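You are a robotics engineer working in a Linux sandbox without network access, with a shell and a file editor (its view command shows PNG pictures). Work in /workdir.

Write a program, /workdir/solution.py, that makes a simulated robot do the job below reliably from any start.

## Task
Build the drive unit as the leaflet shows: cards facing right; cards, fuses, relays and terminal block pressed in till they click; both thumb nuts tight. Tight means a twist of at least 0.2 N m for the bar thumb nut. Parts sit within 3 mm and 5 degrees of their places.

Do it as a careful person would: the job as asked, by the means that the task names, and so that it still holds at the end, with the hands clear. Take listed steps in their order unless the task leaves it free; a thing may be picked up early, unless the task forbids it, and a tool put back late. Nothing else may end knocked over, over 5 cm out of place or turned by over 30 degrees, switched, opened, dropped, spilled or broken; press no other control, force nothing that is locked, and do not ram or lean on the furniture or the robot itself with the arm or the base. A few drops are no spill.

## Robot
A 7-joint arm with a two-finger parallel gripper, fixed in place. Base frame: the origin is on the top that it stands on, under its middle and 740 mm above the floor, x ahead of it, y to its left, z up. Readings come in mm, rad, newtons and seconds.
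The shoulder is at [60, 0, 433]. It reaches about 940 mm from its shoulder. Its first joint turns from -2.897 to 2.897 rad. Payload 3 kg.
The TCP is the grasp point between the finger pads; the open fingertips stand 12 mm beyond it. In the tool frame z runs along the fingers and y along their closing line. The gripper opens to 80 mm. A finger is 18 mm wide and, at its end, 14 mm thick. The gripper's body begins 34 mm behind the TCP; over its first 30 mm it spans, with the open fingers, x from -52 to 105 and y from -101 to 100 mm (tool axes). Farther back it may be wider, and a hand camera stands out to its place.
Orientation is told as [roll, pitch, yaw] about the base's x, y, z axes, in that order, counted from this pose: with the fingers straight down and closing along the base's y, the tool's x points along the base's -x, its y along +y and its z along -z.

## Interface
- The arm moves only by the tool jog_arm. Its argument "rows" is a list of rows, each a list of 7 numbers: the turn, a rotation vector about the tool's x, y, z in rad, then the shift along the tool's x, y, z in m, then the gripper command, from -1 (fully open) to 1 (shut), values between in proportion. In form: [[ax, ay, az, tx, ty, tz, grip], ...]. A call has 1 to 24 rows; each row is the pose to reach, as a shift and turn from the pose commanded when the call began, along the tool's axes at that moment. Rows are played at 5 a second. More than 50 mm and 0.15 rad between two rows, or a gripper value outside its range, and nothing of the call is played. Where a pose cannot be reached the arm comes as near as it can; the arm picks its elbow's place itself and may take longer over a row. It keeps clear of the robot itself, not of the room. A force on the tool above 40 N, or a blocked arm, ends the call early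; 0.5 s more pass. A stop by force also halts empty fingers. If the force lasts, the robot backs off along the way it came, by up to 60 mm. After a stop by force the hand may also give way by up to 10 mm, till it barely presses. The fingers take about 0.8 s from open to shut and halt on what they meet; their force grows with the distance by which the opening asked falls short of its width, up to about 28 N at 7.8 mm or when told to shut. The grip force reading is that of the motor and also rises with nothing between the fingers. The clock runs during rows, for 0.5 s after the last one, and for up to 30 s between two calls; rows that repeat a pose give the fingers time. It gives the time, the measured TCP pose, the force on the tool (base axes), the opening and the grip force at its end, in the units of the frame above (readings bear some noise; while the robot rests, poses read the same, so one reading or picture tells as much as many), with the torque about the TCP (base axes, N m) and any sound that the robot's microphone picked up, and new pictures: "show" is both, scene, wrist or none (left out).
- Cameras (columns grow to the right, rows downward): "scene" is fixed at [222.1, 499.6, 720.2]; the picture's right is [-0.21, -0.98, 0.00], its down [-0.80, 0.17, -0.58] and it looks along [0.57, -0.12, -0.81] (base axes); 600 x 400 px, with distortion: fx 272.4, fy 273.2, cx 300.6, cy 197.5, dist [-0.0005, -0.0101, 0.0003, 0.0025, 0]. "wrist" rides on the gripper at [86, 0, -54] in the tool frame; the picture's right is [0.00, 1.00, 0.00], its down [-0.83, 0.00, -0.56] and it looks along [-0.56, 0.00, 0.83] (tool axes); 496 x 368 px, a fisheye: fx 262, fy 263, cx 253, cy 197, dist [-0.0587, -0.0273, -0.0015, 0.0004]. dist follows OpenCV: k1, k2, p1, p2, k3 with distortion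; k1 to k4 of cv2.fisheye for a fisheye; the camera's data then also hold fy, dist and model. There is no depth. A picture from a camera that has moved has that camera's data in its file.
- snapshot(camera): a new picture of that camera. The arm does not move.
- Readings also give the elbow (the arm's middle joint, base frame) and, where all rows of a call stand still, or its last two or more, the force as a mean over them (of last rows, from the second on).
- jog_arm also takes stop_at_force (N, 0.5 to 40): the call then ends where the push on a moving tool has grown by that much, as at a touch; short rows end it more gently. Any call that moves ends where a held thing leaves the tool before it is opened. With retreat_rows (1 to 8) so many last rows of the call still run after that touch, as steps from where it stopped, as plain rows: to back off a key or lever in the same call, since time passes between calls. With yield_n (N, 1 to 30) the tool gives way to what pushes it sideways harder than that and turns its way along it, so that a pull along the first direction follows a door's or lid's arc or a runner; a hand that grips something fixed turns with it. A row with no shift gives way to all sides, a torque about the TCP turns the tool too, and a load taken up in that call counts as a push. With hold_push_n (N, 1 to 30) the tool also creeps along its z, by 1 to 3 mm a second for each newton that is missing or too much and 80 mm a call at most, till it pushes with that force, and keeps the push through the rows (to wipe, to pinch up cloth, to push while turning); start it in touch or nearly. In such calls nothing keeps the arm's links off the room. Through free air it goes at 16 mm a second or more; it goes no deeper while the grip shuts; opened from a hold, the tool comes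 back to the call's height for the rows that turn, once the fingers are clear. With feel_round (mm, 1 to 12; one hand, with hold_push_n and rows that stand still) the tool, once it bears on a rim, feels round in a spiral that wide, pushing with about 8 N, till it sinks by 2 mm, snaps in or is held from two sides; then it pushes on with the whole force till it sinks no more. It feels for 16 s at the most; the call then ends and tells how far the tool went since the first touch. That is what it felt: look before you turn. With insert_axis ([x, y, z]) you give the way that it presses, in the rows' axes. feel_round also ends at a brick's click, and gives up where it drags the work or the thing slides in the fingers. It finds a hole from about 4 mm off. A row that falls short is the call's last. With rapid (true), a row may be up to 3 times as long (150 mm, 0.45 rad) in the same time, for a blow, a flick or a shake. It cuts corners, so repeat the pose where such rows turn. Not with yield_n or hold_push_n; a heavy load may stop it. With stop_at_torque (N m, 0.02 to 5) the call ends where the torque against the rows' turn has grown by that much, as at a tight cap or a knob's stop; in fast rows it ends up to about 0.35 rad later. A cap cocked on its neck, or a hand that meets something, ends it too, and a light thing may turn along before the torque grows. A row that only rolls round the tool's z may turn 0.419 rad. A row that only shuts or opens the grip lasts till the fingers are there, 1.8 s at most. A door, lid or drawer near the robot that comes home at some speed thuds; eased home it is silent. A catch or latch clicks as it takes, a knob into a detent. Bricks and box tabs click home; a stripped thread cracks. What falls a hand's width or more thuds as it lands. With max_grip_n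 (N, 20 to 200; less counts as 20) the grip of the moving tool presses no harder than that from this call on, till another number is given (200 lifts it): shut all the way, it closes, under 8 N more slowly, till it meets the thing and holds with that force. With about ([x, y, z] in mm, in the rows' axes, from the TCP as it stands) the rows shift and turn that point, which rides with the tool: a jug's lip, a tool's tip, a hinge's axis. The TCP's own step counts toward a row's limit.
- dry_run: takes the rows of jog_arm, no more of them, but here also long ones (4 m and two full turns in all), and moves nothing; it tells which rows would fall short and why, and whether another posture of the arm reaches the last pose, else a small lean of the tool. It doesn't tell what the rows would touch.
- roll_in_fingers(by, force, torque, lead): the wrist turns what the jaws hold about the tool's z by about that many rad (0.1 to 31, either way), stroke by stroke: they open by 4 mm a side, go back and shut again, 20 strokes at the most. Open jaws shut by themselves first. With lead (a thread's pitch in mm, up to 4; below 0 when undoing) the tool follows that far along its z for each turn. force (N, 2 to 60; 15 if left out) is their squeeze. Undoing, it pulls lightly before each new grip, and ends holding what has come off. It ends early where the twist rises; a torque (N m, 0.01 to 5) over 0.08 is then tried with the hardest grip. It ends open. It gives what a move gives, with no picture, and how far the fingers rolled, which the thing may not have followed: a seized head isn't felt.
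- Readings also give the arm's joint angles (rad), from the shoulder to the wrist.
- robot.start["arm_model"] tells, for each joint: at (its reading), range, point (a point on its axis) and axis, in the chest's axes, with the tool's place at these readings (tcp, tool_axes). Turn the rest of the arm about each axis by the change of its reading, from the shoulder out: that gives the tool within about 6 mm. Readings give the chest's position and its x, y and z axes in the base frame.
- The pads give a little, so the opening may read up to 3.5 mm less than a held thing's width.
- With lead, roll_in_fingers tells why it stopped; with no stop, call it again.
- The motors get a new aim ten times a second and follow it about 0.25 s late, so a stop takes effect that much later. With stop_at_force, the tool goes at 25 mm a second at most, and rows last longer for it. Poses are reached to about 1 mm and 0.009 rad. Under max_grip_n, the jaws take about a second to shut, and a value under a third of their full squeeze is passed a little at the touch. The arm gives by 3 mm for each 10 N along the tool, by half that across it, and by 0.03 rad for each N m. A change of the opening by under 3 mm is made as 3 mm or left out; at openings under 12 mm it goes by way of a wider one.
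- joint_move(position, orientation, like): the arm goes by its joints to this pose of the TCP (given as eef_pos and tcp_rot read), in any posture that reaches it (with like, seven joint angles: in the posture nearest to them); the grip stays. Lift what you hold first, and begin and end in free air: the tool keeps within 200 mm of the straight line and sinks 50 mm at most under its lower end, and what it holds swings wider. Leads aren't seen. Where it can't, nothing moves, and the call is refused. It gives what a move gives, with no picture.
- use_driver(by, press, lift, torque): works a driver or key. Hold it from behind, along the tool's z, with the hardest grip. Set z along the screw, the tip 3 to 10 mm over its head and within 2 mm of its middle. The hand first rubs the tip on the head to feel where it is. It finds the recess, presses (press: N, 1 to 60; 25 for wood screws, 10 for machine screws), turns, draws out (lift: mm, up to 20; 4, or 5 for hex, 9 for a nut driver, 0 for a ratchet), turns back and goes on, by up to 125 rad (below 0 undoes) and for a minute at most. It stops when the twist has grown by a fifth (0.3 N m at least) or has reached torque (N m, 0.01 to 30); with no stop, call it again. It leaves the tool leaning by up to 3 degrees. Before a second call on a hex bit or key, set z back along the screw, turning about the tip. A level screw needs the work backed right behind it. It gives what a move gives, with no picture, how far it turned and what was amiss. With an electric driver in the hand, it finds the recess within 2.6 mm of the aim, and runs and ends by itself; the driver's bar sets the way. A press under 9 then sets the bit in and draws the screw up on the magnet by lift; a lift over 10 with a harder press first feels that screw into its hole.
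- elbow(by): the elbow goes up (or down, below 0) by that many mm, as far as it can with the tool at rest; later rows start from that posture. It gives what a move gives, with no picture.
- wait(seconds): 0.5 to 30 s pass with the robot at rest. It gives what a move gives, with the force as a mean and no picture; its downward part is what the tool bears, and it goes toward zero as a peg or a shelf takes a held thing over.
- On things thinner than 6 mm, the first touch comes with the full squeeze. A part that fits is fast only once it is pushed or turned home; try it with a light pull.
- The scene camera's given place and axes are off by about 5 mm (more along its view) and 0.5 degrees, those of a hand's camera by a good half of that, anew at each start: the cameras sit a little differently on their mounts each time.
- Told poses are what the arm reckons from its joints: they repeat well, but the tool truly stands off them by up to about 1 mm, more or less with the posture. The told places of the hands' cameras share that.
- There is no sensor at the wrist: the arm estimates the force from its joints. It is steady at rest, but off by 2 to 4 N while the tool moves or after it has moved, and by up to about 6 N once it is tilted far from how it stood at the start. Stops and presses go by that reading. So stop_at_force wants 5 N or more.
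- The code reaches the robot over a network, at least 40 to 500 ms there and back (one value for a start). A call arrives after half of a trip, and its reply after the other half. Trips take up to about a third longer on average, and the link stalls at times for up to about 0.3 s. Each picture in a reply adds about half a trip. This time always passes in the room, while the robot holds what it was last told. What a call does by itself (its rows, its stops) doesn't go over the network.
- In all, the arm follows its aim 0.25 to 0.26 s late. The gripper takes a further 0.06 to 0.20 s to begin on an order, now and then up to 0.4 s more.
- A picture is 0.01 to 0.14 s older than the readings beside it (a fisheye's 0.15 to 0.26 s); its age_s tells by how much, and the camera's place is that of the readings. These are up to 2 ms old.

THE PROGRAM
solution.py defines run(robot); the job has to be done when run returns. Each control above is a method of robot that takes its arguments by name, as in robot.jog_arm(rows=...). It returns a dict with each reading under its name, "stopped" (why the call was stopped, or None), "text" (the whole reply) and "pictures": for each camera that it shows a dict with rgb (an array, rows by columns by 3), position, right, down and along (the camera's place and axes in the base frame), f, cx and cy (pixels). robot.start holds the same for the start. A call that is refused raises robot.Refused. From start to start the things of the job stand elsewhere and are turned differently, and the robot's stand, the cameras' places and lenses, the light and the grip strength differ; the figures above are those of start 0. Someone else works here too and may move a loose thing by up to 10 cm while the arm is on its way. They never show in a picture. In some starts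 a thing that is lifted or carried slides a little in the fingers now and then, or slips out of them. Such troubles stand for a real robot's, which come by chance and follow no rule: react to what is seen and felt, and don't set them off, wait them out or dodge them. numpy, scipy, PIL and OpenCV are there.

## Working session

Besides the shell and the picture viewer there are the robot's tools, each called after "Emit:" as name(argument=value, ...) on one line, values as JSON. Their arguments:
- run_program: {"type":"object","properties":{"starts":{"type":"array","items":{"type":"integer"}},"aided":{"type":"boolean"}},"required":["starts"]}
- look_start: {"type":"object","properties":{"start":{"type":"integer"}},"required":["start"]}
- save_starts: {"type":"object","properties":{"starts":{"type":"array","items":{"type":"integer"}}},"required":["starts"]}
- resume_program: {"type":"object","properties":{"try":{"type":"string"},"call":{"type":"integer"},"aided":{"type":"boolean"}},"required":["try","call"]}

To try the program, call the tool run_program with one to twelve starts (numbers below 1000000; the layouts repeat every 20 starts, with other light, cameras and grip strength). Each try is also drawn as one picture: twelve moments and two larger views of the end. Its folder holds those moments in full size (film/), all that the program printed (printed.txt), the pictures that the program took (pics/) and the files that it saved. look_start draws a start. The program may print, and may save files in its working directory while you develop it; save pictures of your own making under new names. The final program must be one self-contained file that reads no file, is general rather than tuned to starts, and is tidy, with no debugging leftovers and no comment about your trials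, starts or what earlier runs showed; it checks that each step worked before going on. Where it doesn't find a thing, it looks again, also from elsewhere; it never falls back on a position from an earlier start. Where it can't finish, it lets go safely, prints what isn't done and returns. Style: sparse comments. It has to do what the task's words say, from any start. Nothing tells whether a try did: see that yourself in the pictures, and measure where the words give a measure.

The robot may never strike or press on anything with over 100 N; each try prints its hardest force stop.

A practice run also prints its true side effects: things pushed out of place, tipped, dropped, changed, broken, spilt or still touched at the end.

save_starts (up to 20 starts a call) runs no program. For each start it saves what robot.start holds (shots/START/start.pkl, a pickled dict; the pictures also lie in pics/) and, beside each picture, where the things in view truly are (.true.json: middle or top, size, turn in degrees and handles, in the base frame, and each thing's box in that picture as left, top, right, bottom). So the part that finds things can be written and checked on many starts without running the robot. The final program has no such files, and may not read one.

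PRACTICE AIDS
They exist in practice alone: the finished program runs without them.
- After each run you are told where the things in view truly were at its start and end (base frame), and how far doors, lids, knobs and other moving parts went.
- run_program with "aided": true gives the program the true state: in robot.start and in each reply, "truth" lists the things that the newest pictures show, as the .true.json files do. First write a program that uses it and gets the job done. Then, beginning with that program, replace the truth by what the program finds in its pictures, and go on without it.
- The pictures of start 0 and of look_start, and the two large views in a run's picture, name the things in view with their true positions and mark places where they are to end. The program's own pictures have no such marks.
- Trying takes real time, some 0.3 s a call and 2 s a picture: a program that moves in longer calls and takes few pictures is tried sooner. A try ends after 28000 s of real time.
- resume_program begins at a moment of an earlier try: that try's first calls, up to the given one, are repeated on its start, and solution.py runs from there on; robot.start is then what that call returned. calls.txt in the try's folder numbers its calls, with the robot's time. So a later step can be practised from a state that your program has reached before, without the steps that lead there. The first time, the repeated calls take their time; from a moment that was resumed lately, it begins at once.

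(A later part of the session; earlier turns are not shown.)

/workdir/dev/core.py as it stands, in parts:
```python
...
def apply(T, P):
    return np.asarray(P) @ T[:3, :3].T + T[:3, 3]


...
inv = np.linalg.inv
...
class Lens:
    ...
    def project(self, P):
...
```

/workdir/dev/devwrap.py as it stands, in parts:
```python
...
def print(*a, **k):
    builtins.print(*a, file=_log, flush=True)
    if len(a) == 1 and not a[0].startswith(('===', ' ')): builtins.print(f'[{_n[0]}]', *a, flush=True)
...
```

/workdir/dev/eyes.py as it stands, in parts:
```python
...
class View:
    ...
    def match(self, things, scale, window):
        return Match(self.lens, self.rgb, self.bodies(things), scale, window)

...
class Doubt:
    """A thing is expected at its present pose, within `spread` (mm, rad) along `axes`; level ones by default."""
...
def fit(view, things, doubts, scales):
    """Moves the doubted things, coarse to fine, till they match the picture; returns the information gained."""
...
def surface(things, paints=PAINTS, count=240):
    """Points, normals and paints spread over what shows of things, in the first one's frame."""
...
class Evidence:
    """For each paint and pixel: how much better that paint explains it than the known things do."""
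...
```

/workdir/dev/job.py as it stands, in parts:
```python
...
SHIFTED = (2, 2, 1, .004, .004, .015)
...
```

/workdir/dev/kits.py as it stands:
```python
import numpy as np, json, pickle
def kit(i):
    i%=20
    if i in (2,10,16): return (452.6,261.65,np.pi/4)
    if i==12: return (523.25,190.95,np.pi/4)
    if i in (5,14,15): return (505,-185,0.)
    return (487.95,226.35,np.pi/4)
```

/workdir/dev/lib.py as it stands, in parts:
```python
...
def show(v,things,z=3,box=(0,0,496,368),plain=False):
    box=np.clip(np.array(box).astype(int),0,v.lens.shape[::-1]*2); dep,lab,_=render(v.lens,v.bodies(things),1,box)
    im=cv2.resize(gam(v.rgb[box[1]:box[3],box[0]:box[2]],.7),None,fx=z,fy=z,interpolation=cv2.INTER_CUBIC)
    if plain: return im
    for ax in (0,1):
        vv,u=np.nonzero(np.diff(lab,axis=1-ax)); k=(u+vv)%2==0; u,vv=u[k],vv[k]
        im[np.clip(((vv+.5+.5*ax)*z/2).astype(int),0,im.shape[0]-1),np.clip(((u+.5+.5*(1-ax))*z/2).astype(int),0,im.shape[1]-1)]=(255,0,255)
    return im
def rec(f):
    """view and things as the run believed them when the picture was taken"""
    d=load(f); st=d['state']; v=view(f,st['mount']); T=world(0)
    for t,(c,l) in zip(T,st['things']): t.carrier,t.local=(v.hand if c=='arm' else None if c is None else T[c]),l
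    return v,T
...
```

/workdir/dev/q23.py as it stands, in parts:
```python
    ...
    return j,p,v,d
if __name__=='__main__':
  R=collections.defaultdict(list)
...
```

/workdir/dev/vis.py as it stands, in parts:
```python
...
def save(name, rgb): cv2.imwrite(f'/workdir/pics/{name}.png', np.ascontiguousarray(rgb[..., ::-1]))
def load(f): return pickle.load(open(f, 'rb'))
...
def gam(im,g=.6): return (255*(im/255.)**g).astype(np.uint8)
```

Emit:
run_program(starts=[3,5,2,12], aided=true)

```text
start 3: the program ran to its end; ended at 2232 s after 2633 calls; force stops 0; side effects: drive fuse1 on the floor; picture: runs/021_start3/film.png
truly, at the start (base frame, mm): smoothing capacitor middle [571.0, 434.0, 32.0], turned 45.0 degrees; cooling fan middle [624.0, 487.0, 33.0], turned 45.0 degrees; card clamp bar middle [576.0, 139.0, 20.0], turned 45.0 degrees; cartridge fuse middle [705.0, 292.0, 21.0], turned 45.0 degrees; cartridge fuse middle [751.0, 338.0, 21.0], turned 45.0 degrees; brake relay middle [659.0, 331.0, 26.0], turned 45.0 degrees; brake relay middle [701.0, 373.0, 26.0], turned 45.0 degrees; terminal block middle [627.0, 391.0, 20.0], turned 45.0 degrees; processor card middle [225.0, 45.0, 44.0], turned 45.0 degrees; axis driver card middle [264.0, 84.0, 44.0], turned 45.0 degrees; axis driver card middle [301.0, 121.0, 44.0], turned 45.0 degrees; axis driver card middle [308.0, -34.0, 44.0], turned 45.0 degrees; axis driver card middle [345.0, 3.0, 44.0], turned 45.0 degrees; axis driver card middle [382.0, 40.0, 44.0], turned 45.0 degrees; bar thumb nut middle [744.0, 416.0, 16.0], turned 45.0 degrees; bar thumb nut middle [698.0, 462.0, 16.0], turned 45.0 degrees
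truly, at the end (base frame, mm): smoothing capacitor middle [524.0, 320.0, 43.0], turned 43.0 degrees; cooling fan middle [558.0, 340.0, 44.0], turned 45.0 degrees; card clamp bar middle [570.0, 143.0, 20.0], turned 46.0 degrees; cartridge fuse middle [668.0, 268.0, 13.0], turned 44.0 degrees; brake relay middle [567.0, 227.0, 37.0], turned 46.0 degrees; brake relay middle [670.0, 325.0, 26.0], turned 38.0 degrees; terminal block middle [605.0, 265.0, 31.0], turned 45.0 degrees; processor card middle [224.0, 46.0, 44.0], turned 45.0 degrees; axis driver card middle [267.0, 63.0, 27.0], turned -135.0 degrees; axis driver card middle [301.0, 121.0, 44.0], turned 45.0 degrees; axis driver card middle [309.0, -34.0, 44.0], turned 45.0 degrees; axis driver card middle [479.0, 244.0, 55.0], turned 45.0 degrees; axis driver card middle [382.0, 40.0, 44.0], turned 45.0 degrees; bar thumb nut middle [745.0, 416.0, 16.0], turned 45.0 degrees; bar thumb nut middle [515.0, 280.0, 108.0], turned 45.0 degrees; drive unit chassis middle [487.0, 227.0, 60.0], turned 45.0 degrees
asp was found; trying again
[678] axis card: no grasp was found; trying again
[680] axis card: no grasp was found; trying again
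[682] axis card: no grasp was found; trying again
[684] axis card: no grasp was found; trying again
[686] FAILED 10 the axis card could not be fitted
[732] axis card: no grasp was found; trying again
[735] axis card: no grasp was found; trying again
[738] axis card: no grasp was found; trying again
[741] axis card: no grasp was found; trying again
[744] axis card: no grasp was found; trying again
[747] axis card: no grasp was found; trying again
[750] axis card: no grasp was found; trying again
[753] axis card: no grasp was found; trying again
[756] axis card: no grasp was found; trying again
[759] axis card: no grasp was found; trying again
[762] axis card: no grasp was found; trying again
[765] axis card: no grasp was found; trying again
[767] FAILED 12 the axis card could not be fitted
[787] DROP 13 clamp bar at row 1 of 11
[787] clamp bar: it slipped out of the fingers; trying again
[796] clamp bar: no grasp was found; trying again
[799] clamp bar: no grasp was found; trying again
[802] clamp bar: no grasp was found; trying again
[805] clamp bar: no grasp was found; trying again
[808] clamp bar: no grasp was found; trying again
[811] clamp bar: no grasp was found; trying again
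[814] clamp bar: no grasp was found; trying again
[817] clamp bar: no grasp was found; trying again
[820] clamp bar: no grasp was found; trying again
[823] clamp bar: no grasp was found; trying again
[826] clamp bar: no grasp was found; trying again
[828] FAILED 13 the clamp bar could not be fitted
[850] DROP 14 thumb nut at row 1 of 9
[850] thumb nut: it slipped out of the fingers; trying again
[866] thumb nut: it was not found; trying again
[1040] thumb nut: no grasp was found; trying again
[1203] thumb nut: no grasp was found; trying again
[1366] thumb nut: no grasp was found; trying again
[1529] thumb nut: no grasp was found; trying again
[1692] thumb nut: no grasp was found; trying again
[1855] thumb nut: no grasp was found; trying again
[2018] thumb nut: no grasp was found; trying again
[2181] thumb nut: no grasp was found; trying again
[2344] thumb nut: no grasp was found; trying again
[2507] thumb nut: no grasp was found; trying again
[2509] FAILED 14 the thumb nut could not be fitted
[2532] DROP 15 thumb nut at row 2 of 9
[2532] thumb nut: it slipped out of the fingers; trying again
[2633] The drive unit is built.
[2633] END real 2684s cpu 281s

start 5: the program ran to its end; ended at 1726 s after 1052 calls; force stops 0; side effects: none; picture: runs/021_start5/film.png
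truly, at the start (base frame, mm): smoothing capacitor middle [710.0, -97.0, 32.0], turned 0.0 degrees; cooling fan middle [785.0, -97.0, 33.0], turned 0.0 degrees; card clamp bar middle [505.0, -309.0, 20.0], turned 0.0 degrees; cartridge fuse middle [705.0, -292.0, 21.0], turned 0.0 degrees; cartridge fuse middle [770.0, -292.0, 21.0], turned 0.0 degrees; brake relay middle [700.0, -232.0, 26.0], turned 0.0 degrees; brake relay middle [760.0, -232.0, 26.0], turned 0.0 degrees; terminal block middle [720.0, -167.0, 20.0], turned 0.0 degrees; processor card middle [191.0, -127.0, 44.0], turned 0.0 degrees; axis driver card middle [246.0, -127.0, 44.0], turned 0.0 degrees; axis driver card middle [298.0, -127.0, 44.0], turned 0.0 degrees; axis driver card middle [194.0, -242.0, 44.0], turned 0.0 degrees; axis driver card middle [246.0, -242.0, 44.0], turned 0.0 degrees; axis driver card middle [298.0, -242.0, 44.0], turned 0.0 degrees; bar thumb nut middle [820.0, -232.0, 16.0], turned 0.0 degrees; bar thumb nut middle [820.0, -167.0, 16.0], turned 0.0 degrees
truly, at the end (base frame, mm): cooling fan middle [763.0, -166.0, 16.0], turned -87.0 degrees; card clamp bar middle [497.0, -281.0, 12.0], turned 0.0 degrees; cartridge fuse middle [400.0, -241.0, 28.0], turned 0.0 degrees; cartridge fuse middle [721.0, -250.0, 13.0], turned 9.0 degrees; brake relay middle [670.0, -234.0, 26.0], turned -1.0 degrees; brake relay middle [760.0, -232.0, 26.0], turned 0.0 degrees; terminal block middle [713.0, -183.0, 20.0], turned 17.0 degrees; processor card middle [230.0, -132.0, 44.0], turned 0.0 degrees; axis driver card middle [246.0, -127.0, 44.0], turned 0.0 degrees; axis driver card middle [339.0, -117.0, 22.0], turned -88.0 degrees; axis driver card middle [457.0, -167.0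, 55.0], turned 0.0 degrees; axis driver card middle [511.0, -167.0, 56.0], turned 0.0 degrees; axis driver card middle [339.0, -240.0, 19.0], turned -2.0 degrees; bar thumb nut middle [820.0, -232.0, 16.0], turned 0.0 degrees; bar thumb nut middle [563.0, -167.0, 108.0], turned 85.0 degrees; drive unit chassis middle [505.0, -185.0, 60.0], turned 0.0 degrees
s card: no grasp was found; trying again
[729] axis card: no grasp was found; trying again
[733] axis card: no grasp was found; trying again
[735] FAILED 10 the axis card could not be fitted
[785] DROP 12 axis card at row 2 of 14
[785] axis card: it slipped out of the fingers; trying again
[796] axis card: no grasp was found; trying again
[801] axis card: no grasp was found; trying again
[806] axis card: no grasp was found; trying again
[811] axis card: no grasp was found; trying again
[816] axis card: no grasp was found; trying again
[821] axis card: no grasp was found; trying again
[826] axis card: no grasp was found; trying again
[831] axis card: no grasp was found; trying again
[836] axis card: no grasp was found; trying again
[841] axis card: no grasp was found; trying again
[846] axis card: no grasp was found; trying again
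[848] FAILED 12 the axis card could not be fitted
[866] DROP 13 clamp bar at row 2 of 11
[866] clamp bar: it slipped out of the fingers; trying again
[875] clamp bar: no grasp was found; trying again
[878] clamp bar: no grasp was found; trying again
[881] clamp bar: no grasp was found; trying again
[884] clamp bar: no grasp was found; trying again
[887] clamp bar: no grasp was found; trying again
[890] clamp bar: no grasp was found; trying again
[893] clamp bar: no grasp was found; trying again
[896] clamp bar: no grasp was found; trying again
[899] clamp bar: no grasp was found; trying again
[902] clamp bar: no grasp was found; trying again
[905] clamp bar: no grasp was found; trying again
[907] FAILED 13 the clamp bar could not be fitted
[914] thumb nut: no grasp was found; trying again
[916] thumb nut: no grasp was found; trying again
[918] thumb nut: no grasp was found; trying again
[920] thumb nut: no grasp was found; trying again
[922] thumb nut: no grasp was found; trying again
[924] thumb nut: no grasp was found; trying again
[926] thumb nut: no grasp was found; trying again
[928] thumb nut: no grasp was found; trying again
[930] thumb nut: no grasp was found; trying again
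[932] thumb nut: no grasp was found; trying again
[934] thumb nut: no grasp was found; trying again
[936] thumb nut: no grasp was found; trying again
[938] FAILED 14 the thumb nut could not be fitted
[959] DROP 15 thumb nut at row 4 of 6
[959] thumb nut: it slipped out of the fingers; trying again
[988] thumb nut: it did not go in; trying again
[1002] thumb nut: it did not go in; trying again
[1052] The drive unit is built.
[1052] END real 1952s cpu 401s

start 2: the program ran to its end; ended at 1786 s after 1414 calls; force stops 0; side effects: none; picture: runs/021_start2/film.png
truly, at the start (base frame, mm): smoothing capacitor middle [535.0, 469.0, 32.0], turned 45.0 degrees; cooling fan middle [588.0, 522.0, 33.0], turned 45.0 degrees; card clamp bar middle [540.0, 174.0, 20.0], turned 45.0 degrees; cartridge fuse middle [670.0, 327.0, 21.0], turned 45.0 degrees; cartridge fuse middle [716.0, 373.0, 21.0], turned 45.0 degrees; brake relay middle [624.0, 366.0, 26.0], turned 45.0 degrees; brake relay middle [666.0, 409.0, 26.0], turned 45.0 degrees; terminal block middle [592.0, 426.0, 20.0], turned 45.0 degrees; processor card middle [189.0, 81.0, 44.0], turned 45.0 degrees; axis driver card middle [229.0, 120.0, 44.0], turned 45.0 degrees; axis driver card middle [265.0, 156.0, 44.0], turned 45.0 degrees; axis driver card middle [273.0, 2.0, 44.0], turned 45.0 degrees; axis driver card middle [310.0, 38.0, 44.0], turned 45.0 degrees; axis driver card middle [347.0, 75.0, 44.0], turned 45.0 degrees; bar thumb nut middle [709.0, 451.0, 16.0], turned 45.0 degrees; bar thumb nut middle [663.0, 497.0, 16.0], turned 45.0 degrees
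truly, at the end (base frame, mm): smoothing capacitor middle [490.0, 355.0, 43.0], turned 46.0 degrees; cooling fan middle [523.0, 374.0, 44.0], turned 45.0 degrees; card clamp bar middle [511.0, 191.0, 12.0], turned 45.0 degrees; cartridge fuse middle [604.0, 281.0, 13.0], turned 45.0 degrees; cartridge fuse middle [460.0, 190.0, 28.0], turned 45.0 degrees; brake relay middle [531.0, 262.0, 37.0], turned 45.0 degrees; brake relay middle [666.0, 409.0, 26.0], turned 45.0 degrees; terminal block middle [570.0, 300.0, 31.0], turned 45.0 degrees; processor card middle [223.0, 104.0, 44.0], turned 45.0 degrees; axis driver card middle [229.0, 120.0, 44.0], turned 45.0 degrees; axis driver card middle [284.0, 177.0, 28.0], turned 45.0 degrees; axis driver card middle [273.0, 2.0, 44.0], turned 45.0 degrees; axis driver card middle [310.0, 39.0, 44.0], turned 45.0 degrees; axis driver card middle [349.0, 73.0, 44.0], turned 45.0 degrees; bar thumb nut middle [346.0, 180.0, 108.0], turned 118.0 degrees; bar thumb nut middle [481.0, 315.0, 108.0], turned 118.0 degrees
; trying again
[628] axis card: no grasp was found; trying again
[630] axis card: no grasp was found; trying again
[632] FAILED 10 the axis card could not be fitted
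[639] axis card: no grasp was found; trying again
[641] axis card: no grasp was found; trying again
[643] axis card: no grasp was found; trying again
[645] axis card: no grasp was found; trying again
[647] axis card: no grasp was found; trying again
[649] axis card: no grasp was found; trying again
[651] axis card: no grasp was found; trying again
[653] axis card: no grasp was found; trying again
[655] axis card: no grasp was found; trying again
[657] axis card: no grasp was found; trying again
[659] axis card: no grasp was found; trying again
[661] axis card: no grasp was found; trying again
[663] FAILED 11 the axis card could not be fitted
[682] DROP 12 axis card at row 1 of 15
[682] axis card: it slipped out of the fingers; trying again
[730] axis card: no grasp was found; trying again
[771] axis card: no grasp was found; trying again
[812] axis card: no grasp was found; trying again
[853] axis card: no grasp was found; trying again
[894] axis card: no grasp was found; trying again
[935] axis card: no grasp was found; trying again
[976] axis card: no grasp was found; trying again
[1017] axis card: no grasp was found; trying again
[1058] axis card: no grasp was found; trying again
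[1099] axis card: no grasp was found; trying again
[1140] axis card: no grasp was found; trying again
[1142] FAILED 12 the axis card could not be fitted
[1160] DROP 13 clamp bar at row 3 of 11
[1160] clamp bar: it slipped out of the fingers; trying again
[1169] clamp bar: no grasp was found; trying again
[1172] clamp bar: no grasp was found; trying again
[1175] clamp bar: no grasp was found; trying again
[1178] clamp bar: no grasp was found; trying again
[1181] clamp bar: no grasp was found; trying again
[1184] clamp bar: no grasp was found; trying again
[1187] clamp bar: no grasp was found; trying again
[1190] clamp bar: no grasp was found; trying again
[1193] clamp bar: no grasp was found; trying again
[1196] clamp bar: no grasp was found; trying again
[1199] clamp bar: no grasp was found; trying again
[1201] FAILED 13 the clamp bar could not be fitted
[1222] DROP 14 thumb nut at row 2 of 10
[1222] thumb nut: it slipped out of the fingers; trying again
[1340] DROP 15 thumb nut at row 3 of 9
[1340] thumb nut: it slipped out of the fingers; trying again
[1414] The drive unit is built.
[1414] END real 2194s cpu 264s

start 12: the program ran to its end; ended at 2046 s after 1267 calls; force stops 0; side effects: none; picture: runs/021_start12/film.png
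truly, at the start (base frame, mm): smoothing capacitor middle [606.0, 398.0, 32.0], turned 45.0 degrees; cooling fan middle [659.0, 451.0, 33.0], turned 45.0 degrees; card clamp bar middle [611.0, 103.0, 20.0], turned 45.0 degrees; cartridge fuse middle [740.0, 257.0, 21.0], turned 45.0 degrees; cartridge fuse middle [786.0, 303.0, 21.0], turned 45.0 degrees; brake relay middle [694.0, 296.0, 26.0], turned 45.0 degrees; brake relay middle [737.0, 338.0, 26.0], turned 45.0 degrees; terminal block middle [663.0, 356.0, 20.0], turned 45.0 degrees; processor card middle [260.0, 10.0, 44.0], turned 45.0 degrees; axis driver card middle [299.0, 49.0, 44.0], turned 45.0 degrees; axis driver card middle [336.0, 86.0, 44.0], turned 45.0 degrees; axis driver card middle [344.0, -69.0, 44.0], turned 45.0 degrees; axis driver card middle [381.0, -32.0, 44.0], turned 45.0 degrees; axis driver card middle [417.0, 4.0, 44.0], turned 45.0 degrees; bar thumb nut middle [779.0, 380.0, 16.0], turned 45.0 degrees; bar thumb nut middle [733.0, 426.0, 16.0], turned 45.0 degrees
truly, at the end (base frame, mm): smoothing capacitor middle [566.0, 392.0, 23.0], turned 47.0 degrees; cooling fan middle [594.0, 303.0, 44.0], turned 45.0 degrees; card clamp bar middle [584.0, 125.0, 19.0], turned 45.0 degrees; cartridge fuse middle [735.0, 252.0, 21.0], turned 48.0 degrees; cartridge fuse middle [788.0, 303.0, 21.0], turned 45.0 degrees; brake relay middle [571.0, 159.0, 37.0], turned 45.0 degrees; brake relay middle [738.0, 338.0, 26.0], turned 42.0 degrees; terminal block middle [640.0, 228.0, 31.0], turned 45.0 degrees; processor card middle [248.0, -13.0, 18.0], turned -135.0 degrees; axis driver card middle [299.0, 49.0, 44.0], turned 45.0 degrees; axis driver card middle [365.0, 118.0, 19.0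], turned 34.0 degrees; axis driver card middle [476.0, 169.0, 55.0], turned 45.0 degrees; axis driver card middle [381.0, -33.0, 44.0], turned 45.0 degrees; axis driver card middle [460.0, 57.0, 28.0], turned 45.0 degrees; bar thumb nut middle [416.0, 109.0, 108.0], turned 46.0 degrees; bar thumb nut middle [551.0, 244.0, 108.0], turned 120.0 degrees
rying again
[864] axis card: no grasp was found; trying again
[867] axis card: no grasp was found; trying again
[869] FAILED 10 the axis card could not be fitted
[878] axis card: no grasp was found; trying again
[881] axis card: no grasp was found; trying again
[884] axis card: no grasp was found; trying again
[887] axis card: no grasp was found; trying again
[890] axis card: no grasp was found; trying again
[893] axis card: no grasp was found; trying again
[896] axis card: no grasp was found; trying again
[899] axis card: no grasp was found; trying again
[902] axis card: no grasp was found; trying again
[905] axis card: no grasp was found; trying again
[908] axis card: no grasp was found; trying again
[911] axis card: no grasp was found; trying again
[913] FAILED 11 the axis card could not be fitted
[930] DROP 12 axis card at row 3 of 15
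[930] axis card: it slipped out of the fingers; trying again
[945] axis card: it was not found; trying again
[954] axis card: no grasp was found; trying again
[958] axis card: no grasp was found; trying again
[962] axis card: no grasp was found; trying again
[966] axis card: no grasp was found; trying again
[970] axis card: no grasp was found; trying again
[974] axis card: no grasp was found; trying again
[978] axis card: no grasp was found; trying again
[982] axis card: no grasp was found; trying again
[986] axis card: no grasp was found; trying again
[990] axis card: no grasp was found; trying again
[992] FAILED 12 the axis card could not be fitted
[1010] DROP 13 clamp bar at row 1 of 11
[1010] clamp bar: it slipped out of the fingers; trying again
[1027] clamp bar: it slipped out of the fingers; trying again
[1036] clamp bar: no grasp was found; trying again
[1039] clamp bar: no grasp was found; trying again
[1042] clamp bar: no grasp was found; trying again
[1045] clamp bar: no grasp was found; trying again
[1048] clamp bar: no grasp was found; trying again
[1051] clamp bar: no grasp was found; trying again
[1054] clamp bar: no grasp was found; trying again
[1057] clamp bar: no grasp was found; trying again
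[1060] clamp bar: no grasp was found; trying again
[1063] clamp bar: no grasp was found; trying again
[1065] FAILED 13 the clamp bar could not be fitted
[1084] DROP 14 thumb nut at row 2 of 9
[1084] thumb nut: it slipped out of the fingers; trying again
[1202] DROP 15 thumb nut at row 4 of 9
[1202] thumb nut: it slipped out of the fingers; trying again
[1267] The drive unit is built.
[1267] END real 2574s cpu 541s
```

```bash
cd /workdir/dev; cat > drops.py <<'E'
import re,sys,glob,collections
for f in sorted(sum((glob.glob(f'/workdir/runs/{p}*/log.txt') for p in sys.argv[1:]),[])):
    print(f[14:-8]); txt=open(f).read()
    for sec in txt.split('=== part ')[1:]:
        k=sec.split()[0]; out=[]; last='0'
        for l in sec.split('\n'):
            if re.match(r'\d+ ',l): last=l.split()[0]
            if l.startswith('DROP'): out.append(f'@{last} drop '+l.split('row ')[1].replace(' of ','/'))
            elif l.startswith('   hunted'): out.append('H'+re.sub(r'\s+',' ',l[l.rindex('['):]))
            elif 'trying again' in l and not (out and 'drop' in out[-1]): out.append(l.split(': ')[1].split(';')[0].replace('no grasp was found','nograsp'))
            elif l.startswith('FAILED'): out.append('FAILED')
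        o=[]
        for x in out:
            if o and o[-1][0]==x: o[-1][1]+=1
            else: o.append([x,1])
        if o: print(' ',k,sec.split()[1][:5],' | '.join(x+(f' x{n}' if n>1 else '') for x,n in o)[:330])
E
python3 drops.py 021
```

```text
021_start12
  0 fuse @22 drop 1/16 | H[ 195.1 -106.23 13.86 0. -0.04 0.06] | it is not where it was | H[ 198.44 -105.94 23.25 0.05 -2.99 0. ] | nograsp x10 | FAILED
  1 fuse @87 drop 1/16 | H[ 272.11 -100.6 13.56 -0.06 -2.19 2.2 ] | nograsp x11 | FAILED
  2 relay @147 drop 1/11 | H[177.17 -47.47 8.1 0. -0. -0. ]
  3 relay @212 drop 1/12 | H[-113.19 -117.93 8.31 0. -0. -1. ] | it is not where it was | it was not found x10 | FAILED
  4 termi @383 drop 3/9 | H[188.48 -1.04 8.23 0. -0. -0.01]
  5 capac @432 drop 3/9 | H[174.92 88.83 21.94 -1.21 1.14 1.28] | nograsp x11 | FAILED
  6 fan @583 drop 3/10 | H[245.37 75.17 8.42 -0. 0.01 0.01]
  7 proce @635 drop 3/13 | FAILED
  8 axis nograsp x12 | FAILED
  10 axis @827 drop 2/12 | H[-198.02 66.38 20.72 0.12 1.52 -0.11] | nograsp x11 | FAILED
  11 axis nograsp x12 | FAILED
  12 axis @930 drop 3/15 | H[68.09 -7.21 19.48 0. 0.04 -2.05] | H[249.48 8.27 9.85 0.01 0. 1.29] | it was not found | H[ 62.99 167.61 53.71 -0.15 -1.69 -0.16] | nograsp x10 | FAILED
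  13 clamp @1010 drop 1/11 | H[ 0.39 -119.39 16.03 0. 0. -0. ] | it slipped out of the fingers | H[ -3.8 -93.4 21.42 -1.54 0.01 0.03] | nograsp x10 | FAILED
  14 thumb @1084 drop 2/9 | H[312.09 -45.94 7.98 0. -0. -0. ]
  15 thumb @1202 drop 4/9 | H[269.96 22.21 7.61 -0.01 0. -1.31]
021_start2
  0 fuse @22 drop 4/16 | H[121.45 -99.15 13.24 0.04 -2.21 -2.2 ] | nograsp x11 | FAILED
  1 fuse @82 drop 4/16 | H[160.94 -89.68 8.03 -0. -0. 0.07]
  2 relay @132 drop 2/11 | H[-228.62 -55.24 8.23 -0. -0. 0.97] | H[-315.78 62.85 22.11 -1.1 -1.37 1.37] | nograsp x10 | FAILED
  3 relay @206 drop 1/12 | H[188.54 -48.6 8.65 -0. -0. -0.01]
  4 termi @254 drop 4/9 | H[175.94 -9.41 8.44 -0. 0. 0. ] | it is not where it was | H[239.43 41.57 7.9 -0. 0. 0.01]
  5 capac @309 drop 1/9 | H[205.11 88.89 8. 0. -0. -0. ]
  6 fan @364 drop 1/11 | H[280.02 88.24 8.05 -0. 0. 0.01]
  7 proce @414 drop 3/13 | FAILED
  8 axis nograsp x12 | FAILED
  9 axis nograsp x12 | FAILED
  10 axis @591 drop 4/12 | H[40.25 14.55 20.39 -0.03 0.04 -1.66] | H[133.49 -49.26 19.73 0.04 -0.04 -1.59] | it was not found | H[-147.64 60.14 13.36 -0. -1.33 -0.05] | nograsp x10 | FAILED
  11 axis nograsp x12 | FAILED
  12 axis @682 drop 1/15 | H[-211.93 -60.34 7.96 -0.01 0.05 -0. ] | nograsp x11 | FAILED
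  13 clamp @1160 drop 3/11 | H[ -8.82 -91.56 7.5 -0. 0. -0.01] | nograsp x11 | FAILED
  14 thumb @1222 drop 2/10 | H[304.97 -37.86 8.08 -0. -0. -1.17]
  15 thumb @1340 drop 3/9 | H[281.05 28.97 8.75 -0. 0. -1.27]
021_start3
  0 fuse @22 drop 2/16 | H[157.04 -97.98 8.36 -0. -0. 0.01] | nograsp x11 | FAILED
  1 fuse @81 drop 2/16 | H[ 25.4 -108.55 7.61 -0. 0. -0.43] | H[-11.14 -64.88 36.18 2.15 0.26 -2.01] | H[ 16.11 175.96 51.07 0. -0.02 -0.37] | nograsp x11 | FAILED
  2 relay @145 drop 2/11 | H[185.59 -28.53 19.23 1.17 -1.24 1.16] | nograsp x11 | FAILED
  3 relay @203 drop 4/12 | H[173.17 -43.19 18.87 -0.03 -1.15 -0.05]
  4 termi @247 drop 3/9 | H[186.81 -0.03 8.57 -0. 0. 0.01] | it is not where it was | H[282.36 -17.54 8.19 0. 0. 0. ]
  5 capac @309 drop 1/9 | H[206.23 89.65 8.01 0. -0. -0. ]
  6 fan @360 drop 3/10 | H[240.63 73.39 8.21 -0. 0.01 -0. ]
  7 proce @411 drop 1/13 | FAILED
  8 axis @521 drop 3/12 | FAILED
  9 axis nograsp x12 | FAILED
  10 axis nograsp x12 | FAILED
  12 axis nograsp x12 | FAILED
  13 clamp @787 drop 1/11 | H[ -0.15 -114.61 8.51 0. 0. 0.01] | nograsp x11 | FAILED
  14 thumb @850 drop 1/9 | H[ 41.79 -99.21 22.18 -2.03 -0.36 -2.03] | it was not found | H[-243.6 41.73 27.56 3.1 0.24 -0.01] | nograsp x10 | FAILED
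  15 thumb @2532 drop 2/9 | H[312.21 17.38 7.99 0. 0. 0. ]
021_start5
  0 fuse @23 drop 1/16 | H[ 201.81 -105.66 8.36 -0. -0. 0.05] | it is not where it was | H[ 197.06 -107.11 15.99 -0. 0. 0.03] | it is not where it was | H[ 202.33 -105.29 7.92 -0. -0. 0.07] | it is not where it was | H[ 197.29 -107.16 15.99 -0. 0. 0.03] | it is not where it was | H[ 197.08 -106.97 15.99 -0. 0. 0.02]
  1 fuse @110 drop 3/16 | H[215.06 -65.31 8.68 -0.01 -0. 0.28] | nograsp x11 | FAILED
  2 relay @180 drop 3/11 | FAILED
  3 relay nograsp x12 | FAILED
  4 termi nograsp x12 | FAILED
  5 capac @417 drop 2/9 | H[216.11 83.97 23.22 0.14 1.57 -0.15] | nograsp x11 | FAILED
  6 fan @487 drop 4/11 | H[263.01 -5.06 15.5 -1.07 -1.29 -1.07] | nograsp x11 | FAILED
  7 proce @546 drop 3/13 | H[-277.06 53.16 8.4 0.11 -0. 3.13] | nograsp x10 | FAILED
  8 axis nograsp x12 | FAILED
  10 axis @683 drop 2/12 | H[-196.36 82.26 22.88 0.31 1.57 -0.29] | nograsp x11 | FAILED
  12 axis @785 drop 2/14 | H[-200.95 -53.39 17.21 0.03 1.48 -0.02] | nograsp x11 | FAILED
  13 clamp @866 drop 2/11 | H[ -7.91 -95.85 8.29 -0. -0. 0. ] | nograsp x11 | FAILED
  14 thumb nograsp x12 | FAILED
  15 thumb @959 drop 4/6 | H[313.39 57.73 9.72 0.02 0.02 -1.5 ] | it did not go in x2
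```

```bash
cd /workdir/dev; export OMP_NUM_THREADS=1 OPENBLAS_NUM_THREADS=1; cat q20.py; cat > q25.py <<'E'
from lib import *
import sys,glob,re
NAME={'fuse':'cartridge fuse','relay':'brake relay','terminal block':'terminal block','capacitor':'smoothing capacitor','fan':'cooling fan','processor card':'processor card','axis card':'axis driver card','clamp bar':'card clamp bar','thumb nut':'bar thumb nut'}
def cases(pat):
    for f in sorted(glob.glob(f'/workdir/runs/{pat}*/log.txt')):
        run=f[14:-8]; last=0; L=open(f).read().split('\n'); drops=[]
        for l in L:
            if re.match(r'\d+ ',l): last=int(l.split()[0])
            if l.startswith('DROP'): drops.append((int(l.split()[1]),last))
        V=sorted(glob.glob(f'/workdir/runs/{run}/v*.pkl'))
        for k,n in drops:
            vs=[]
            for g in V:
                if int(g[-8:-4])>n:
                    if 'hunt' not in load(g)['who'] or len(vs)>=12: break
                    vs.append(g)
            yield run,k,n,vs
def true_of(k,vs):
    """truth entry of the dropped part: the one of its name that no other believed part explains"""
    for g in vs:
        d=load(g); v,T=rec(g); p=T[2+k]
        c=[t for t in d['r']['truth'] if t['name']==NAME[p.name] and all(np.linalg.norm(apply(o.pose,o.middle)-t['centre'])>7 for o in T[2:] if o is not p and o.kind is p.kind)]
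        if c: return min(c,key=lambda t:np.linalg.norm(apply(p.pose,p.middle)-t['centre']))
if __name__=='__main__':
    ims=[]; want=eval(sys.argv[2])
    for run,k,n,vs in cases(sys.argv[1]):
        if k not in want: continue
        t=true_of(k,vs)
        if not t: print(run,k,'unseen'); continue
        best=None
        for g in vs:
            v,T=rec(g); P=apply(inv(v.camera),t['centre']); uv=v.lens.project(P); s=np.linalg.norm(P)+np.linalg.norm(uv-(248,150))
            if best is None or s<best[0]: best=s,v,uv,T
        _,v,uv,T=best; c=np.clip(uv,(70,60),(426,308)).round(); im=show(v,T,2,np.r_[c-(70,60),c+(70,60)],True).copy()
        cv2.putText(im,f'{run[9:]}:{k}',(4,16),0,.6,(255,255,0),2); ims.append(im)
        print(run,k,apply(inv(T[0].pose),t['centre']).round(),'yaw',t['yaw'],'tilt',t['tilt'],t['foot_top_z'])
    while len(ims)%5: ims.append(ims[0]*0)
    save('q8',np.vstack([np.hstack(ims[i:i+5]) for i in range(0,len(ims),5)]))
E
python3 q25.py 021 "[7,8,10,12,13]"
```

```text
"""offline hunt on recorded hunt views"""
from lib import *
import sys,glob
run,k,lo,hi=sys.argv[1],*map(int,sys.argv[2:5])
fs=[f for f in sorted(glob.glob(f'../runs/{run}/v*.pkl')) if lo<=int(f[-8:-4])<=hi]
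v,T=rec(fs[0]); j=Job.__new__(Job); j.things=T; j.board,j.chassis,j.parts=T[0],T[1],T[2:]; j.leaflet=Thing('leaflet',BEHIND_BOARD,j.board,at())
it=iter(fs); j.go=lambda g:None; j.look=lambda:rec(next(it))[0]
t=time.time(); p=j.parts[k]; j.hunt(p); print(apply(p.pose,(p.hull.min(0)+p.hull.max(0))/2),time.time()-t)
021_start12 7 [-318.   52.   27.] yaw -135.0 tilt 109 [8.0, 43.0]
021_start12 10 [-163.   61.   20.] yaw 35.0 tilt 83 [6.0, 33.0]
021_start12 12 [-138.  -48.   28.] yaw 45.0 tilt 89 [18.0, 38.0]
021_start12 13 [   1. -119.   21.] yaw 45.0 tilt 0 [16.0, 24.0]
021_start2 7 unseen
021_start2 10 [-180.   60.   28.] yaw 45.0 tilt 79 [12.0, 44.0]
021_start2 12 [-206.  -60.   44.] yaw 45.0 tilt 3 [7.0, 80.0]
021_start2 13 [ -9. -91.  13.] yaw 45.0 tilt 0 [8.0, 16.0]
021_start3 7 unseen
021_start3 8 [-271.   40.   29.] yaw -135.0 tilt 106 [7.0, 47.0]
021_start3 13 [  -1. -117.   21.] yaw 46.0 tilt 0 [16.0, 24.0]
021_start5 7 [-275.   53.   45.] yaw 0.0 tilt 4 [8.0, 80.0]
021_start5 10 [-166.   67.   23.] yaw -89.0 tilt 90 [13.0, 31.0]
021_start5 12 [-166.  -56.   20.] yaw -2.0 tilt 83 [6.0, 33.0]
021_start5 13 [ -9. -97.  12.] yaw 0.0 tilt 0 [8.0, 16.0]
```

View /workdir/pics/q8.png

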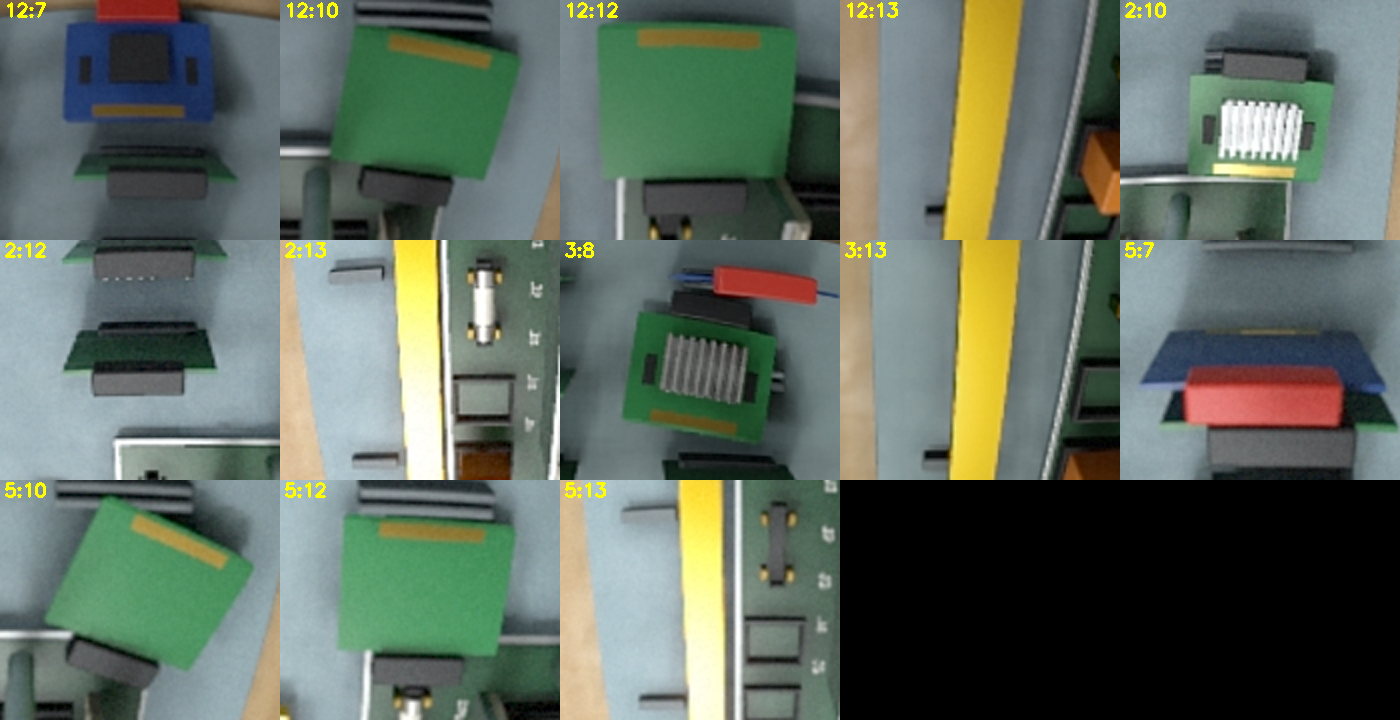

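```bash
cd /workdir/dev; export OMP_NUM_THREADS=1 OPENBLAS_NUM_THREADS=1; python3 q25.py 021 "[0,1,2,3,5,6,14]"; grep -n -A3 "^429 card4" ../runs/009_start5/printed.txt | cut -c1-200; awk '/^=== part 13 /{f=1} /^=== part 14 /{f=0} f' ../runs/021_start12/log.txt | grep -B7 "left the tool" | cut -c1-200
```

```text
021_start12 0 [ 195. -105.   22.] yaw 48.0 tilt 23 [14.0, 28.0]
021_start12 1 [ 268. -106.   22.] yaw 45.0 tilt 6 [16.0, 27.0]
021_start12 2 [178. -46.  26.] yaw 45.0 tilt 0 [8.0, 44.0]
021_start12 3 [257. -47.  26.] yaw 42.0 tilt 0 [8.0, 44.0]
021_start12 5 [172. 113.  25.] yaw 47.0 tilt 90 [8.0, 38.0]
021_start12 6 [246.  76.  34.] yaw 45.0 tilt 0 [8.0, 58.0]
021_start12 14 [312. -45.  16.] yaw 45.0 tilt 0 [8.0, 24.0]
021_start2 0 [122. -94.  13.] yaw 45.0 tilt 7 [8.0, 19.0]
021_start2 1 [161. -89.  13.] yaw 46.0 tilt 22 [7.0, 20.0]
021_start2 2 [189. -48.  26.] yaw 44.0 tilt 0 [8.0, 44.0]
021_start2 3 [256. -47.  26.] yaw 45.0 tilt 0 [8.0, 44.0]
021_start2 5 [204.  89.  33.] yaw 45.0 tilt 0 [8.0, 56.0]
021_start2 6 [280.  88.  33.] yaw 45.0 tilt 0 [8.0, 58.0]
021_start2 14 [304. -37.  16.] yaw 45.0 tilt 0 [8.0, 24.0]
021_start3 0 [158. -98.  13.] yaw 44.0 tilt 15 [7.0, 19.0]
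021_start3 1 [ 455. -381. -735.] yaw -169.0 tilt 81 [-741.0, -729.0]
021_start3 2 [183. -48.  26.] yaw 45.0 tilt 0 [8.0, 44.0]
021_start3 3 [157. -42.  25.] yaw 42.0 tilt 65 [8.0, 43.0]
021_start3 5 [205.  88.  33.] yaw 44.0 tilt 0 [8.0, 56.0]
021_start3 6 [240.  72.  34.] yaw 45.0 tilt 0 [8.0, 58.0]
021_start3 14 [315. -49.  15.] yaw 45.0 tilt 0 [8.0, 24.0]
021_start5 0 [ 198. -108.   22.] yaw 0.0 tilt 0 [16.0, 26.0]
021_start5 1 [216. -66.  13.] yaw 9.0 tilt 2 [8.0, 18.0]
021_start5 2 [165. -50.  26.] yaw -1.0 tilt 0 [8.0, 44.0]
021_start5 5 [238.  78.  24.] yaw 79.0 tilt 90 [5.0, 41.0]
021_start5 6 [257.  18.  17.] yaw -82.0 tilt 90 [8.0, 23.0]
102:429 card4 at [-207.4   58.1   81.1] F [ 1.2  0.1 -0.3] w 56.3 0.1 stops so far: 1, the hardest at 40 N
103-430 shut [-207.4   58.2   81.1] F [ 1.3  0.1 -0.1] w 39.1 40.1 mean force: [1.36, 0.15, -0.21]|stops so far: 1, the hardest at 40 N
104-432 None [-207.4   58.1  111.5] F [ 1.  -0.7 -0.7] w 0.0 30.8 stops so far: 1, the hardest at 40 N|stopped in row 4: the held thing left the tool; the commanded pose is now the measured one
105-433 lifted [-207.2   58.6  191. ] F [0.8 0.3 0.4] w 0.0 31.1 stops so far: 1, the hardest at 40 N
1023 1519s look.look 1 tcp [   0.3 -119.7   54.6] F [-0.   1.3  2.2] w 31.9 
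   fit clamp bar [ 0.1 -0.4  0.   0.  -0.  -1. ] 0.0s
   fit clamp bar [ 0.6 -0.4 -0.5 -0.6 -2.4  2.8] kit board [-0.1  0.2  0.8  1.   4.1 -2.7] chassis [ 0.5  0.2 -0.8  3.5 -5.7  3.9] 0.9s
   like clamp bar [70]
1024 1521s fetch.pick 3 tcp [  -0.  -119.7   33.7] F [0.4 0.8 0.1] w 31.9 
1025 1522s fetch.pick 1 tcp [  -0.  -119.7   33.8] F [ 0.8  0.3 -0.2] w 21.1 
1026 1524s fetch.pick 3 seat [  36.5 -137.3  -55.1  -14.2    7.3   -2.8] F [ 0.   0.1 -1.1] w 21.1 
1027 1525s align.go 10 seat [  27.4 -104.   -19.6  -17.2    7.3   -2.8] F [0.8 0.3 1.3] w 0.0 q [ 0.3  0.6 -0.   2.2  0.1  0.3 -0.7] stopped in row 4: the held thing left the tool; the commanded pose 
```

View /workdir/pics/q8.png

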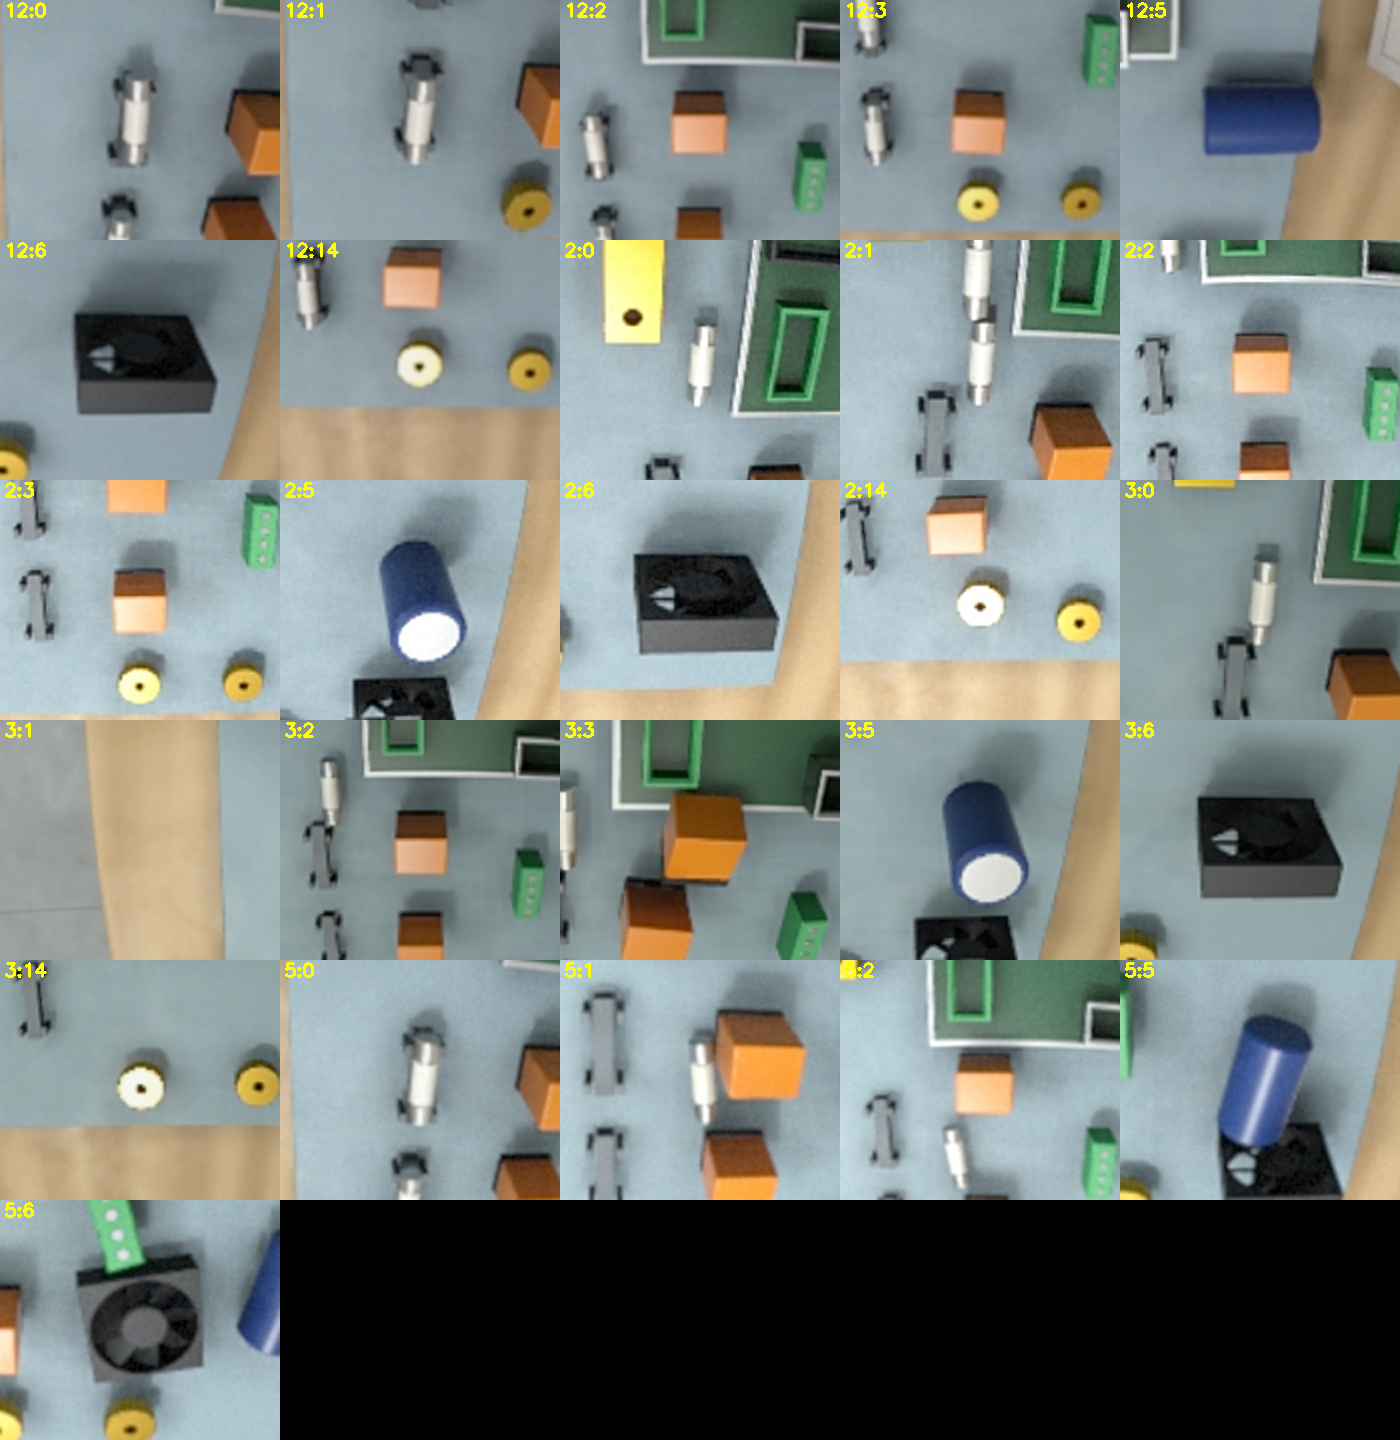

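```bash
cd /workdir/dev; export OMP_NUM_THREADS=1 OPENBLAS_NUM_THREADS=1; for c in "12 3" "2 2" "3 2" "3 14" "5 2" "12 7"; do set -- $c; echo "== $c"; awk "/^=== part /{f=0} /^=== part $2 /{f=1} f" ../runs/021_start$1/log.txt | grep "^   hunt\|look.look 1 tcp" | awk '/hunt/{g=1} NR>2' | cut -c1-110 | head -7; done
cat > q26.py <<'E'
from lib import *
import sys
ims=[]
for a in sys.argv[1:]:
    f,k=a.split(':'); v,T=rec(f'../runs/{f}.pkl'); p=T[2+int(k)]; O=[t for t in T if t is not p]
    fit(v,O,[Doubt(T[0],SHIFTED),Doubt(T[1],SHIFTED)],(2,)); e=Evidence(v,O); paints=np.unique(surface([p])[2]); g=e.gain[paints].max(0)
    ims.append(np.vstack([gam(v.rgb,.7),cv2.cvtColor(cv2.resize(np.uint8((g+2)*63),(496,368)),cv2.COLOR_GRAY2RGB)]))
save('q8',np.hstack(ims))
E
```

```text
== 12 3
217 320s look.look 1 tcp [213.4 -48.3 229.3] F [ 0.3 -0.4 -1.2] w 8.1 
   hunt 1.1121588 [ 64.12 -98.31  19.15   0.38  -1.54   0.37]
219 324s look.look 1 tcp [  27.5 -146.2  150.8] F [-0.1  0.4  0.3] w 8.1 
   hunt 1.3273033 [-116.2  -105.31    8.31    0.     -0.     -2.04]
   hunted [ 0.04 -0.01 -0.   -0.19  0.03  0.02] [ 1.35  0.27 -0.49 -1.59  0.03 -0.83] [-113.19 -117.93    8.31
223 337s look.look 1 tcp [-112.1 -119.8   96.5] F [ 0.8 -0.4  0.4] w 38.1 
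227 350s look.look 1 tcp [-133.2 -117.8  229.9] F [ 1.6 -0.6  0.4] w 38.1 
== 2 2
137 211s look.look 1 tcp [128.7 -49.7 231. ] F [-1.1  1.2  2.1] w 8.1 
   hunt 0.0 [-45.02 -75.86  19.25   0.    -0.    -2.98]
139 215s look.look 1 tcp [128.3 -88.2 230.8] F [-0.9  1.3  1.1] w 8.1 
   hunt 0.0 [-48.61 -75.16  54.98   3.14   0.09   0.  ]
141 219s look.look 1 tcp [ 78.7 -17.6 229.8] F [ 0.1 -1.1  1.3] w 8.1 
   hunt 0.00074189034 [-71.72 -61.26  28.71  -0.    -0.     2.88]
143 225s look.look 1 tcp [187.9 -48.1 230.3] F [-1.  -0.3  2.7] w 8.1 
== 3 2
150 242s look.look 1 tcp [129.5 -49.6 231.1] F [-1.1 -2.5  0.7] w 8.0 
   hunt 1.65288 [-14.44  -7.76  55.33  -2.96  -1.06   0.  ]
152 247s look.look 1 tcp [-34.8 -46.2 150. ] F [ 0.  -0.1 -0.8] w 8.0 
   hunt 0.29573038 [159.75 -49.63   8.28   0.    -0.     1.55]
   hunted [0.38 0.38 0.39 0.49 0.5  0.32] [ 0.88  1.02  1.16  0.74  1.06 -1.33] [185.59 -28.53  19.23   1.17  
== 3 14
856 1302s look.look 1 tcp [268.6 -29.6 230.1] F [ 0.3 -0.8  0.3] w 8.0 
   hunt 0.21859142 [209.42 -53.44  21.9   -1.05  -1.44   1.44]
858 1306s look.look 1 tcp [181.5 -93.9 150.4] F [-0.1 -1.7  1.8] w 8.0 
   hunt 0.58903104 [  50.14 -100.79   33.75    1.51   -2.76    0.01]
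   hunted [-0.    0.    0.    0.01  0.   -0.03] [-1.89  0.33  0.32 -0.62  0.61 -0.84] [ 41.79 -99.21  22.18  -
860 1316s look.look 1 tcp [-21.2 -73.2 148.5] F [-0.9 -1.1  0.4] w 8.0 
   hunt 0.0 [-166.17  -84.4    19.26   -0.17    2.13   -2.13]
== 5 2
185 305s look.look 1 tcp [106.6 -49.7 229.9] F [ 1.  -0.5  1. ] w 7.9 
   hunt 0.0 [-52.61 -82.34  30.01  -1.57  -0.07   0.07]
187 308s look.look 1 tcp [104.5 -88.8 230.5] F [1.7 1.  1.1] w 7.9 
   hunt 0.46353084 [ -54.22 -108.18    6.98    0.      0.     -2.78]
189 314s look.look 1 tcp [-124.   -77.   150.3] F [ 0.5 -0.3 -0.8] w 7.9 
   hunt 0.0 [-98.7   67.12  29.86  -2.22  -0.    -2.22]
191 320s look.look 1 tcp [ -15.7 -107.7  230.5] F [-0.  -2.2  0.7] w 7.9 
== 12 7
643 1061s look.look 1 tcp [-212.9   44.7  227.3] F [-0.2 -0.1  1.6] w 8.1 
   hunt 1.2266825 [-283.41   51.97   14.84    0.01   -1.57    0.01]
652 1071s look.look 1 tcp [-210.7   46.6  228.6] F [ 0.1 -1.7  0.6] w 8.1 
   hunt 1.150663 [-283.53   58.07   13.93    0.06   -1.57    0.06]
661 1081s look.look 1 tcp [-211.7   46.9  229.2] F [-1.4  1.5 -0.1] w 8.1 
   hunt 1.1451454 [-284.21   50.45   14.17    0.02   -1.57    0.02]
670 1090s look.look 1 tcp [-210.7   47.2  227.9] F [-0.8  0.2  0.1] w 8.1 
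```

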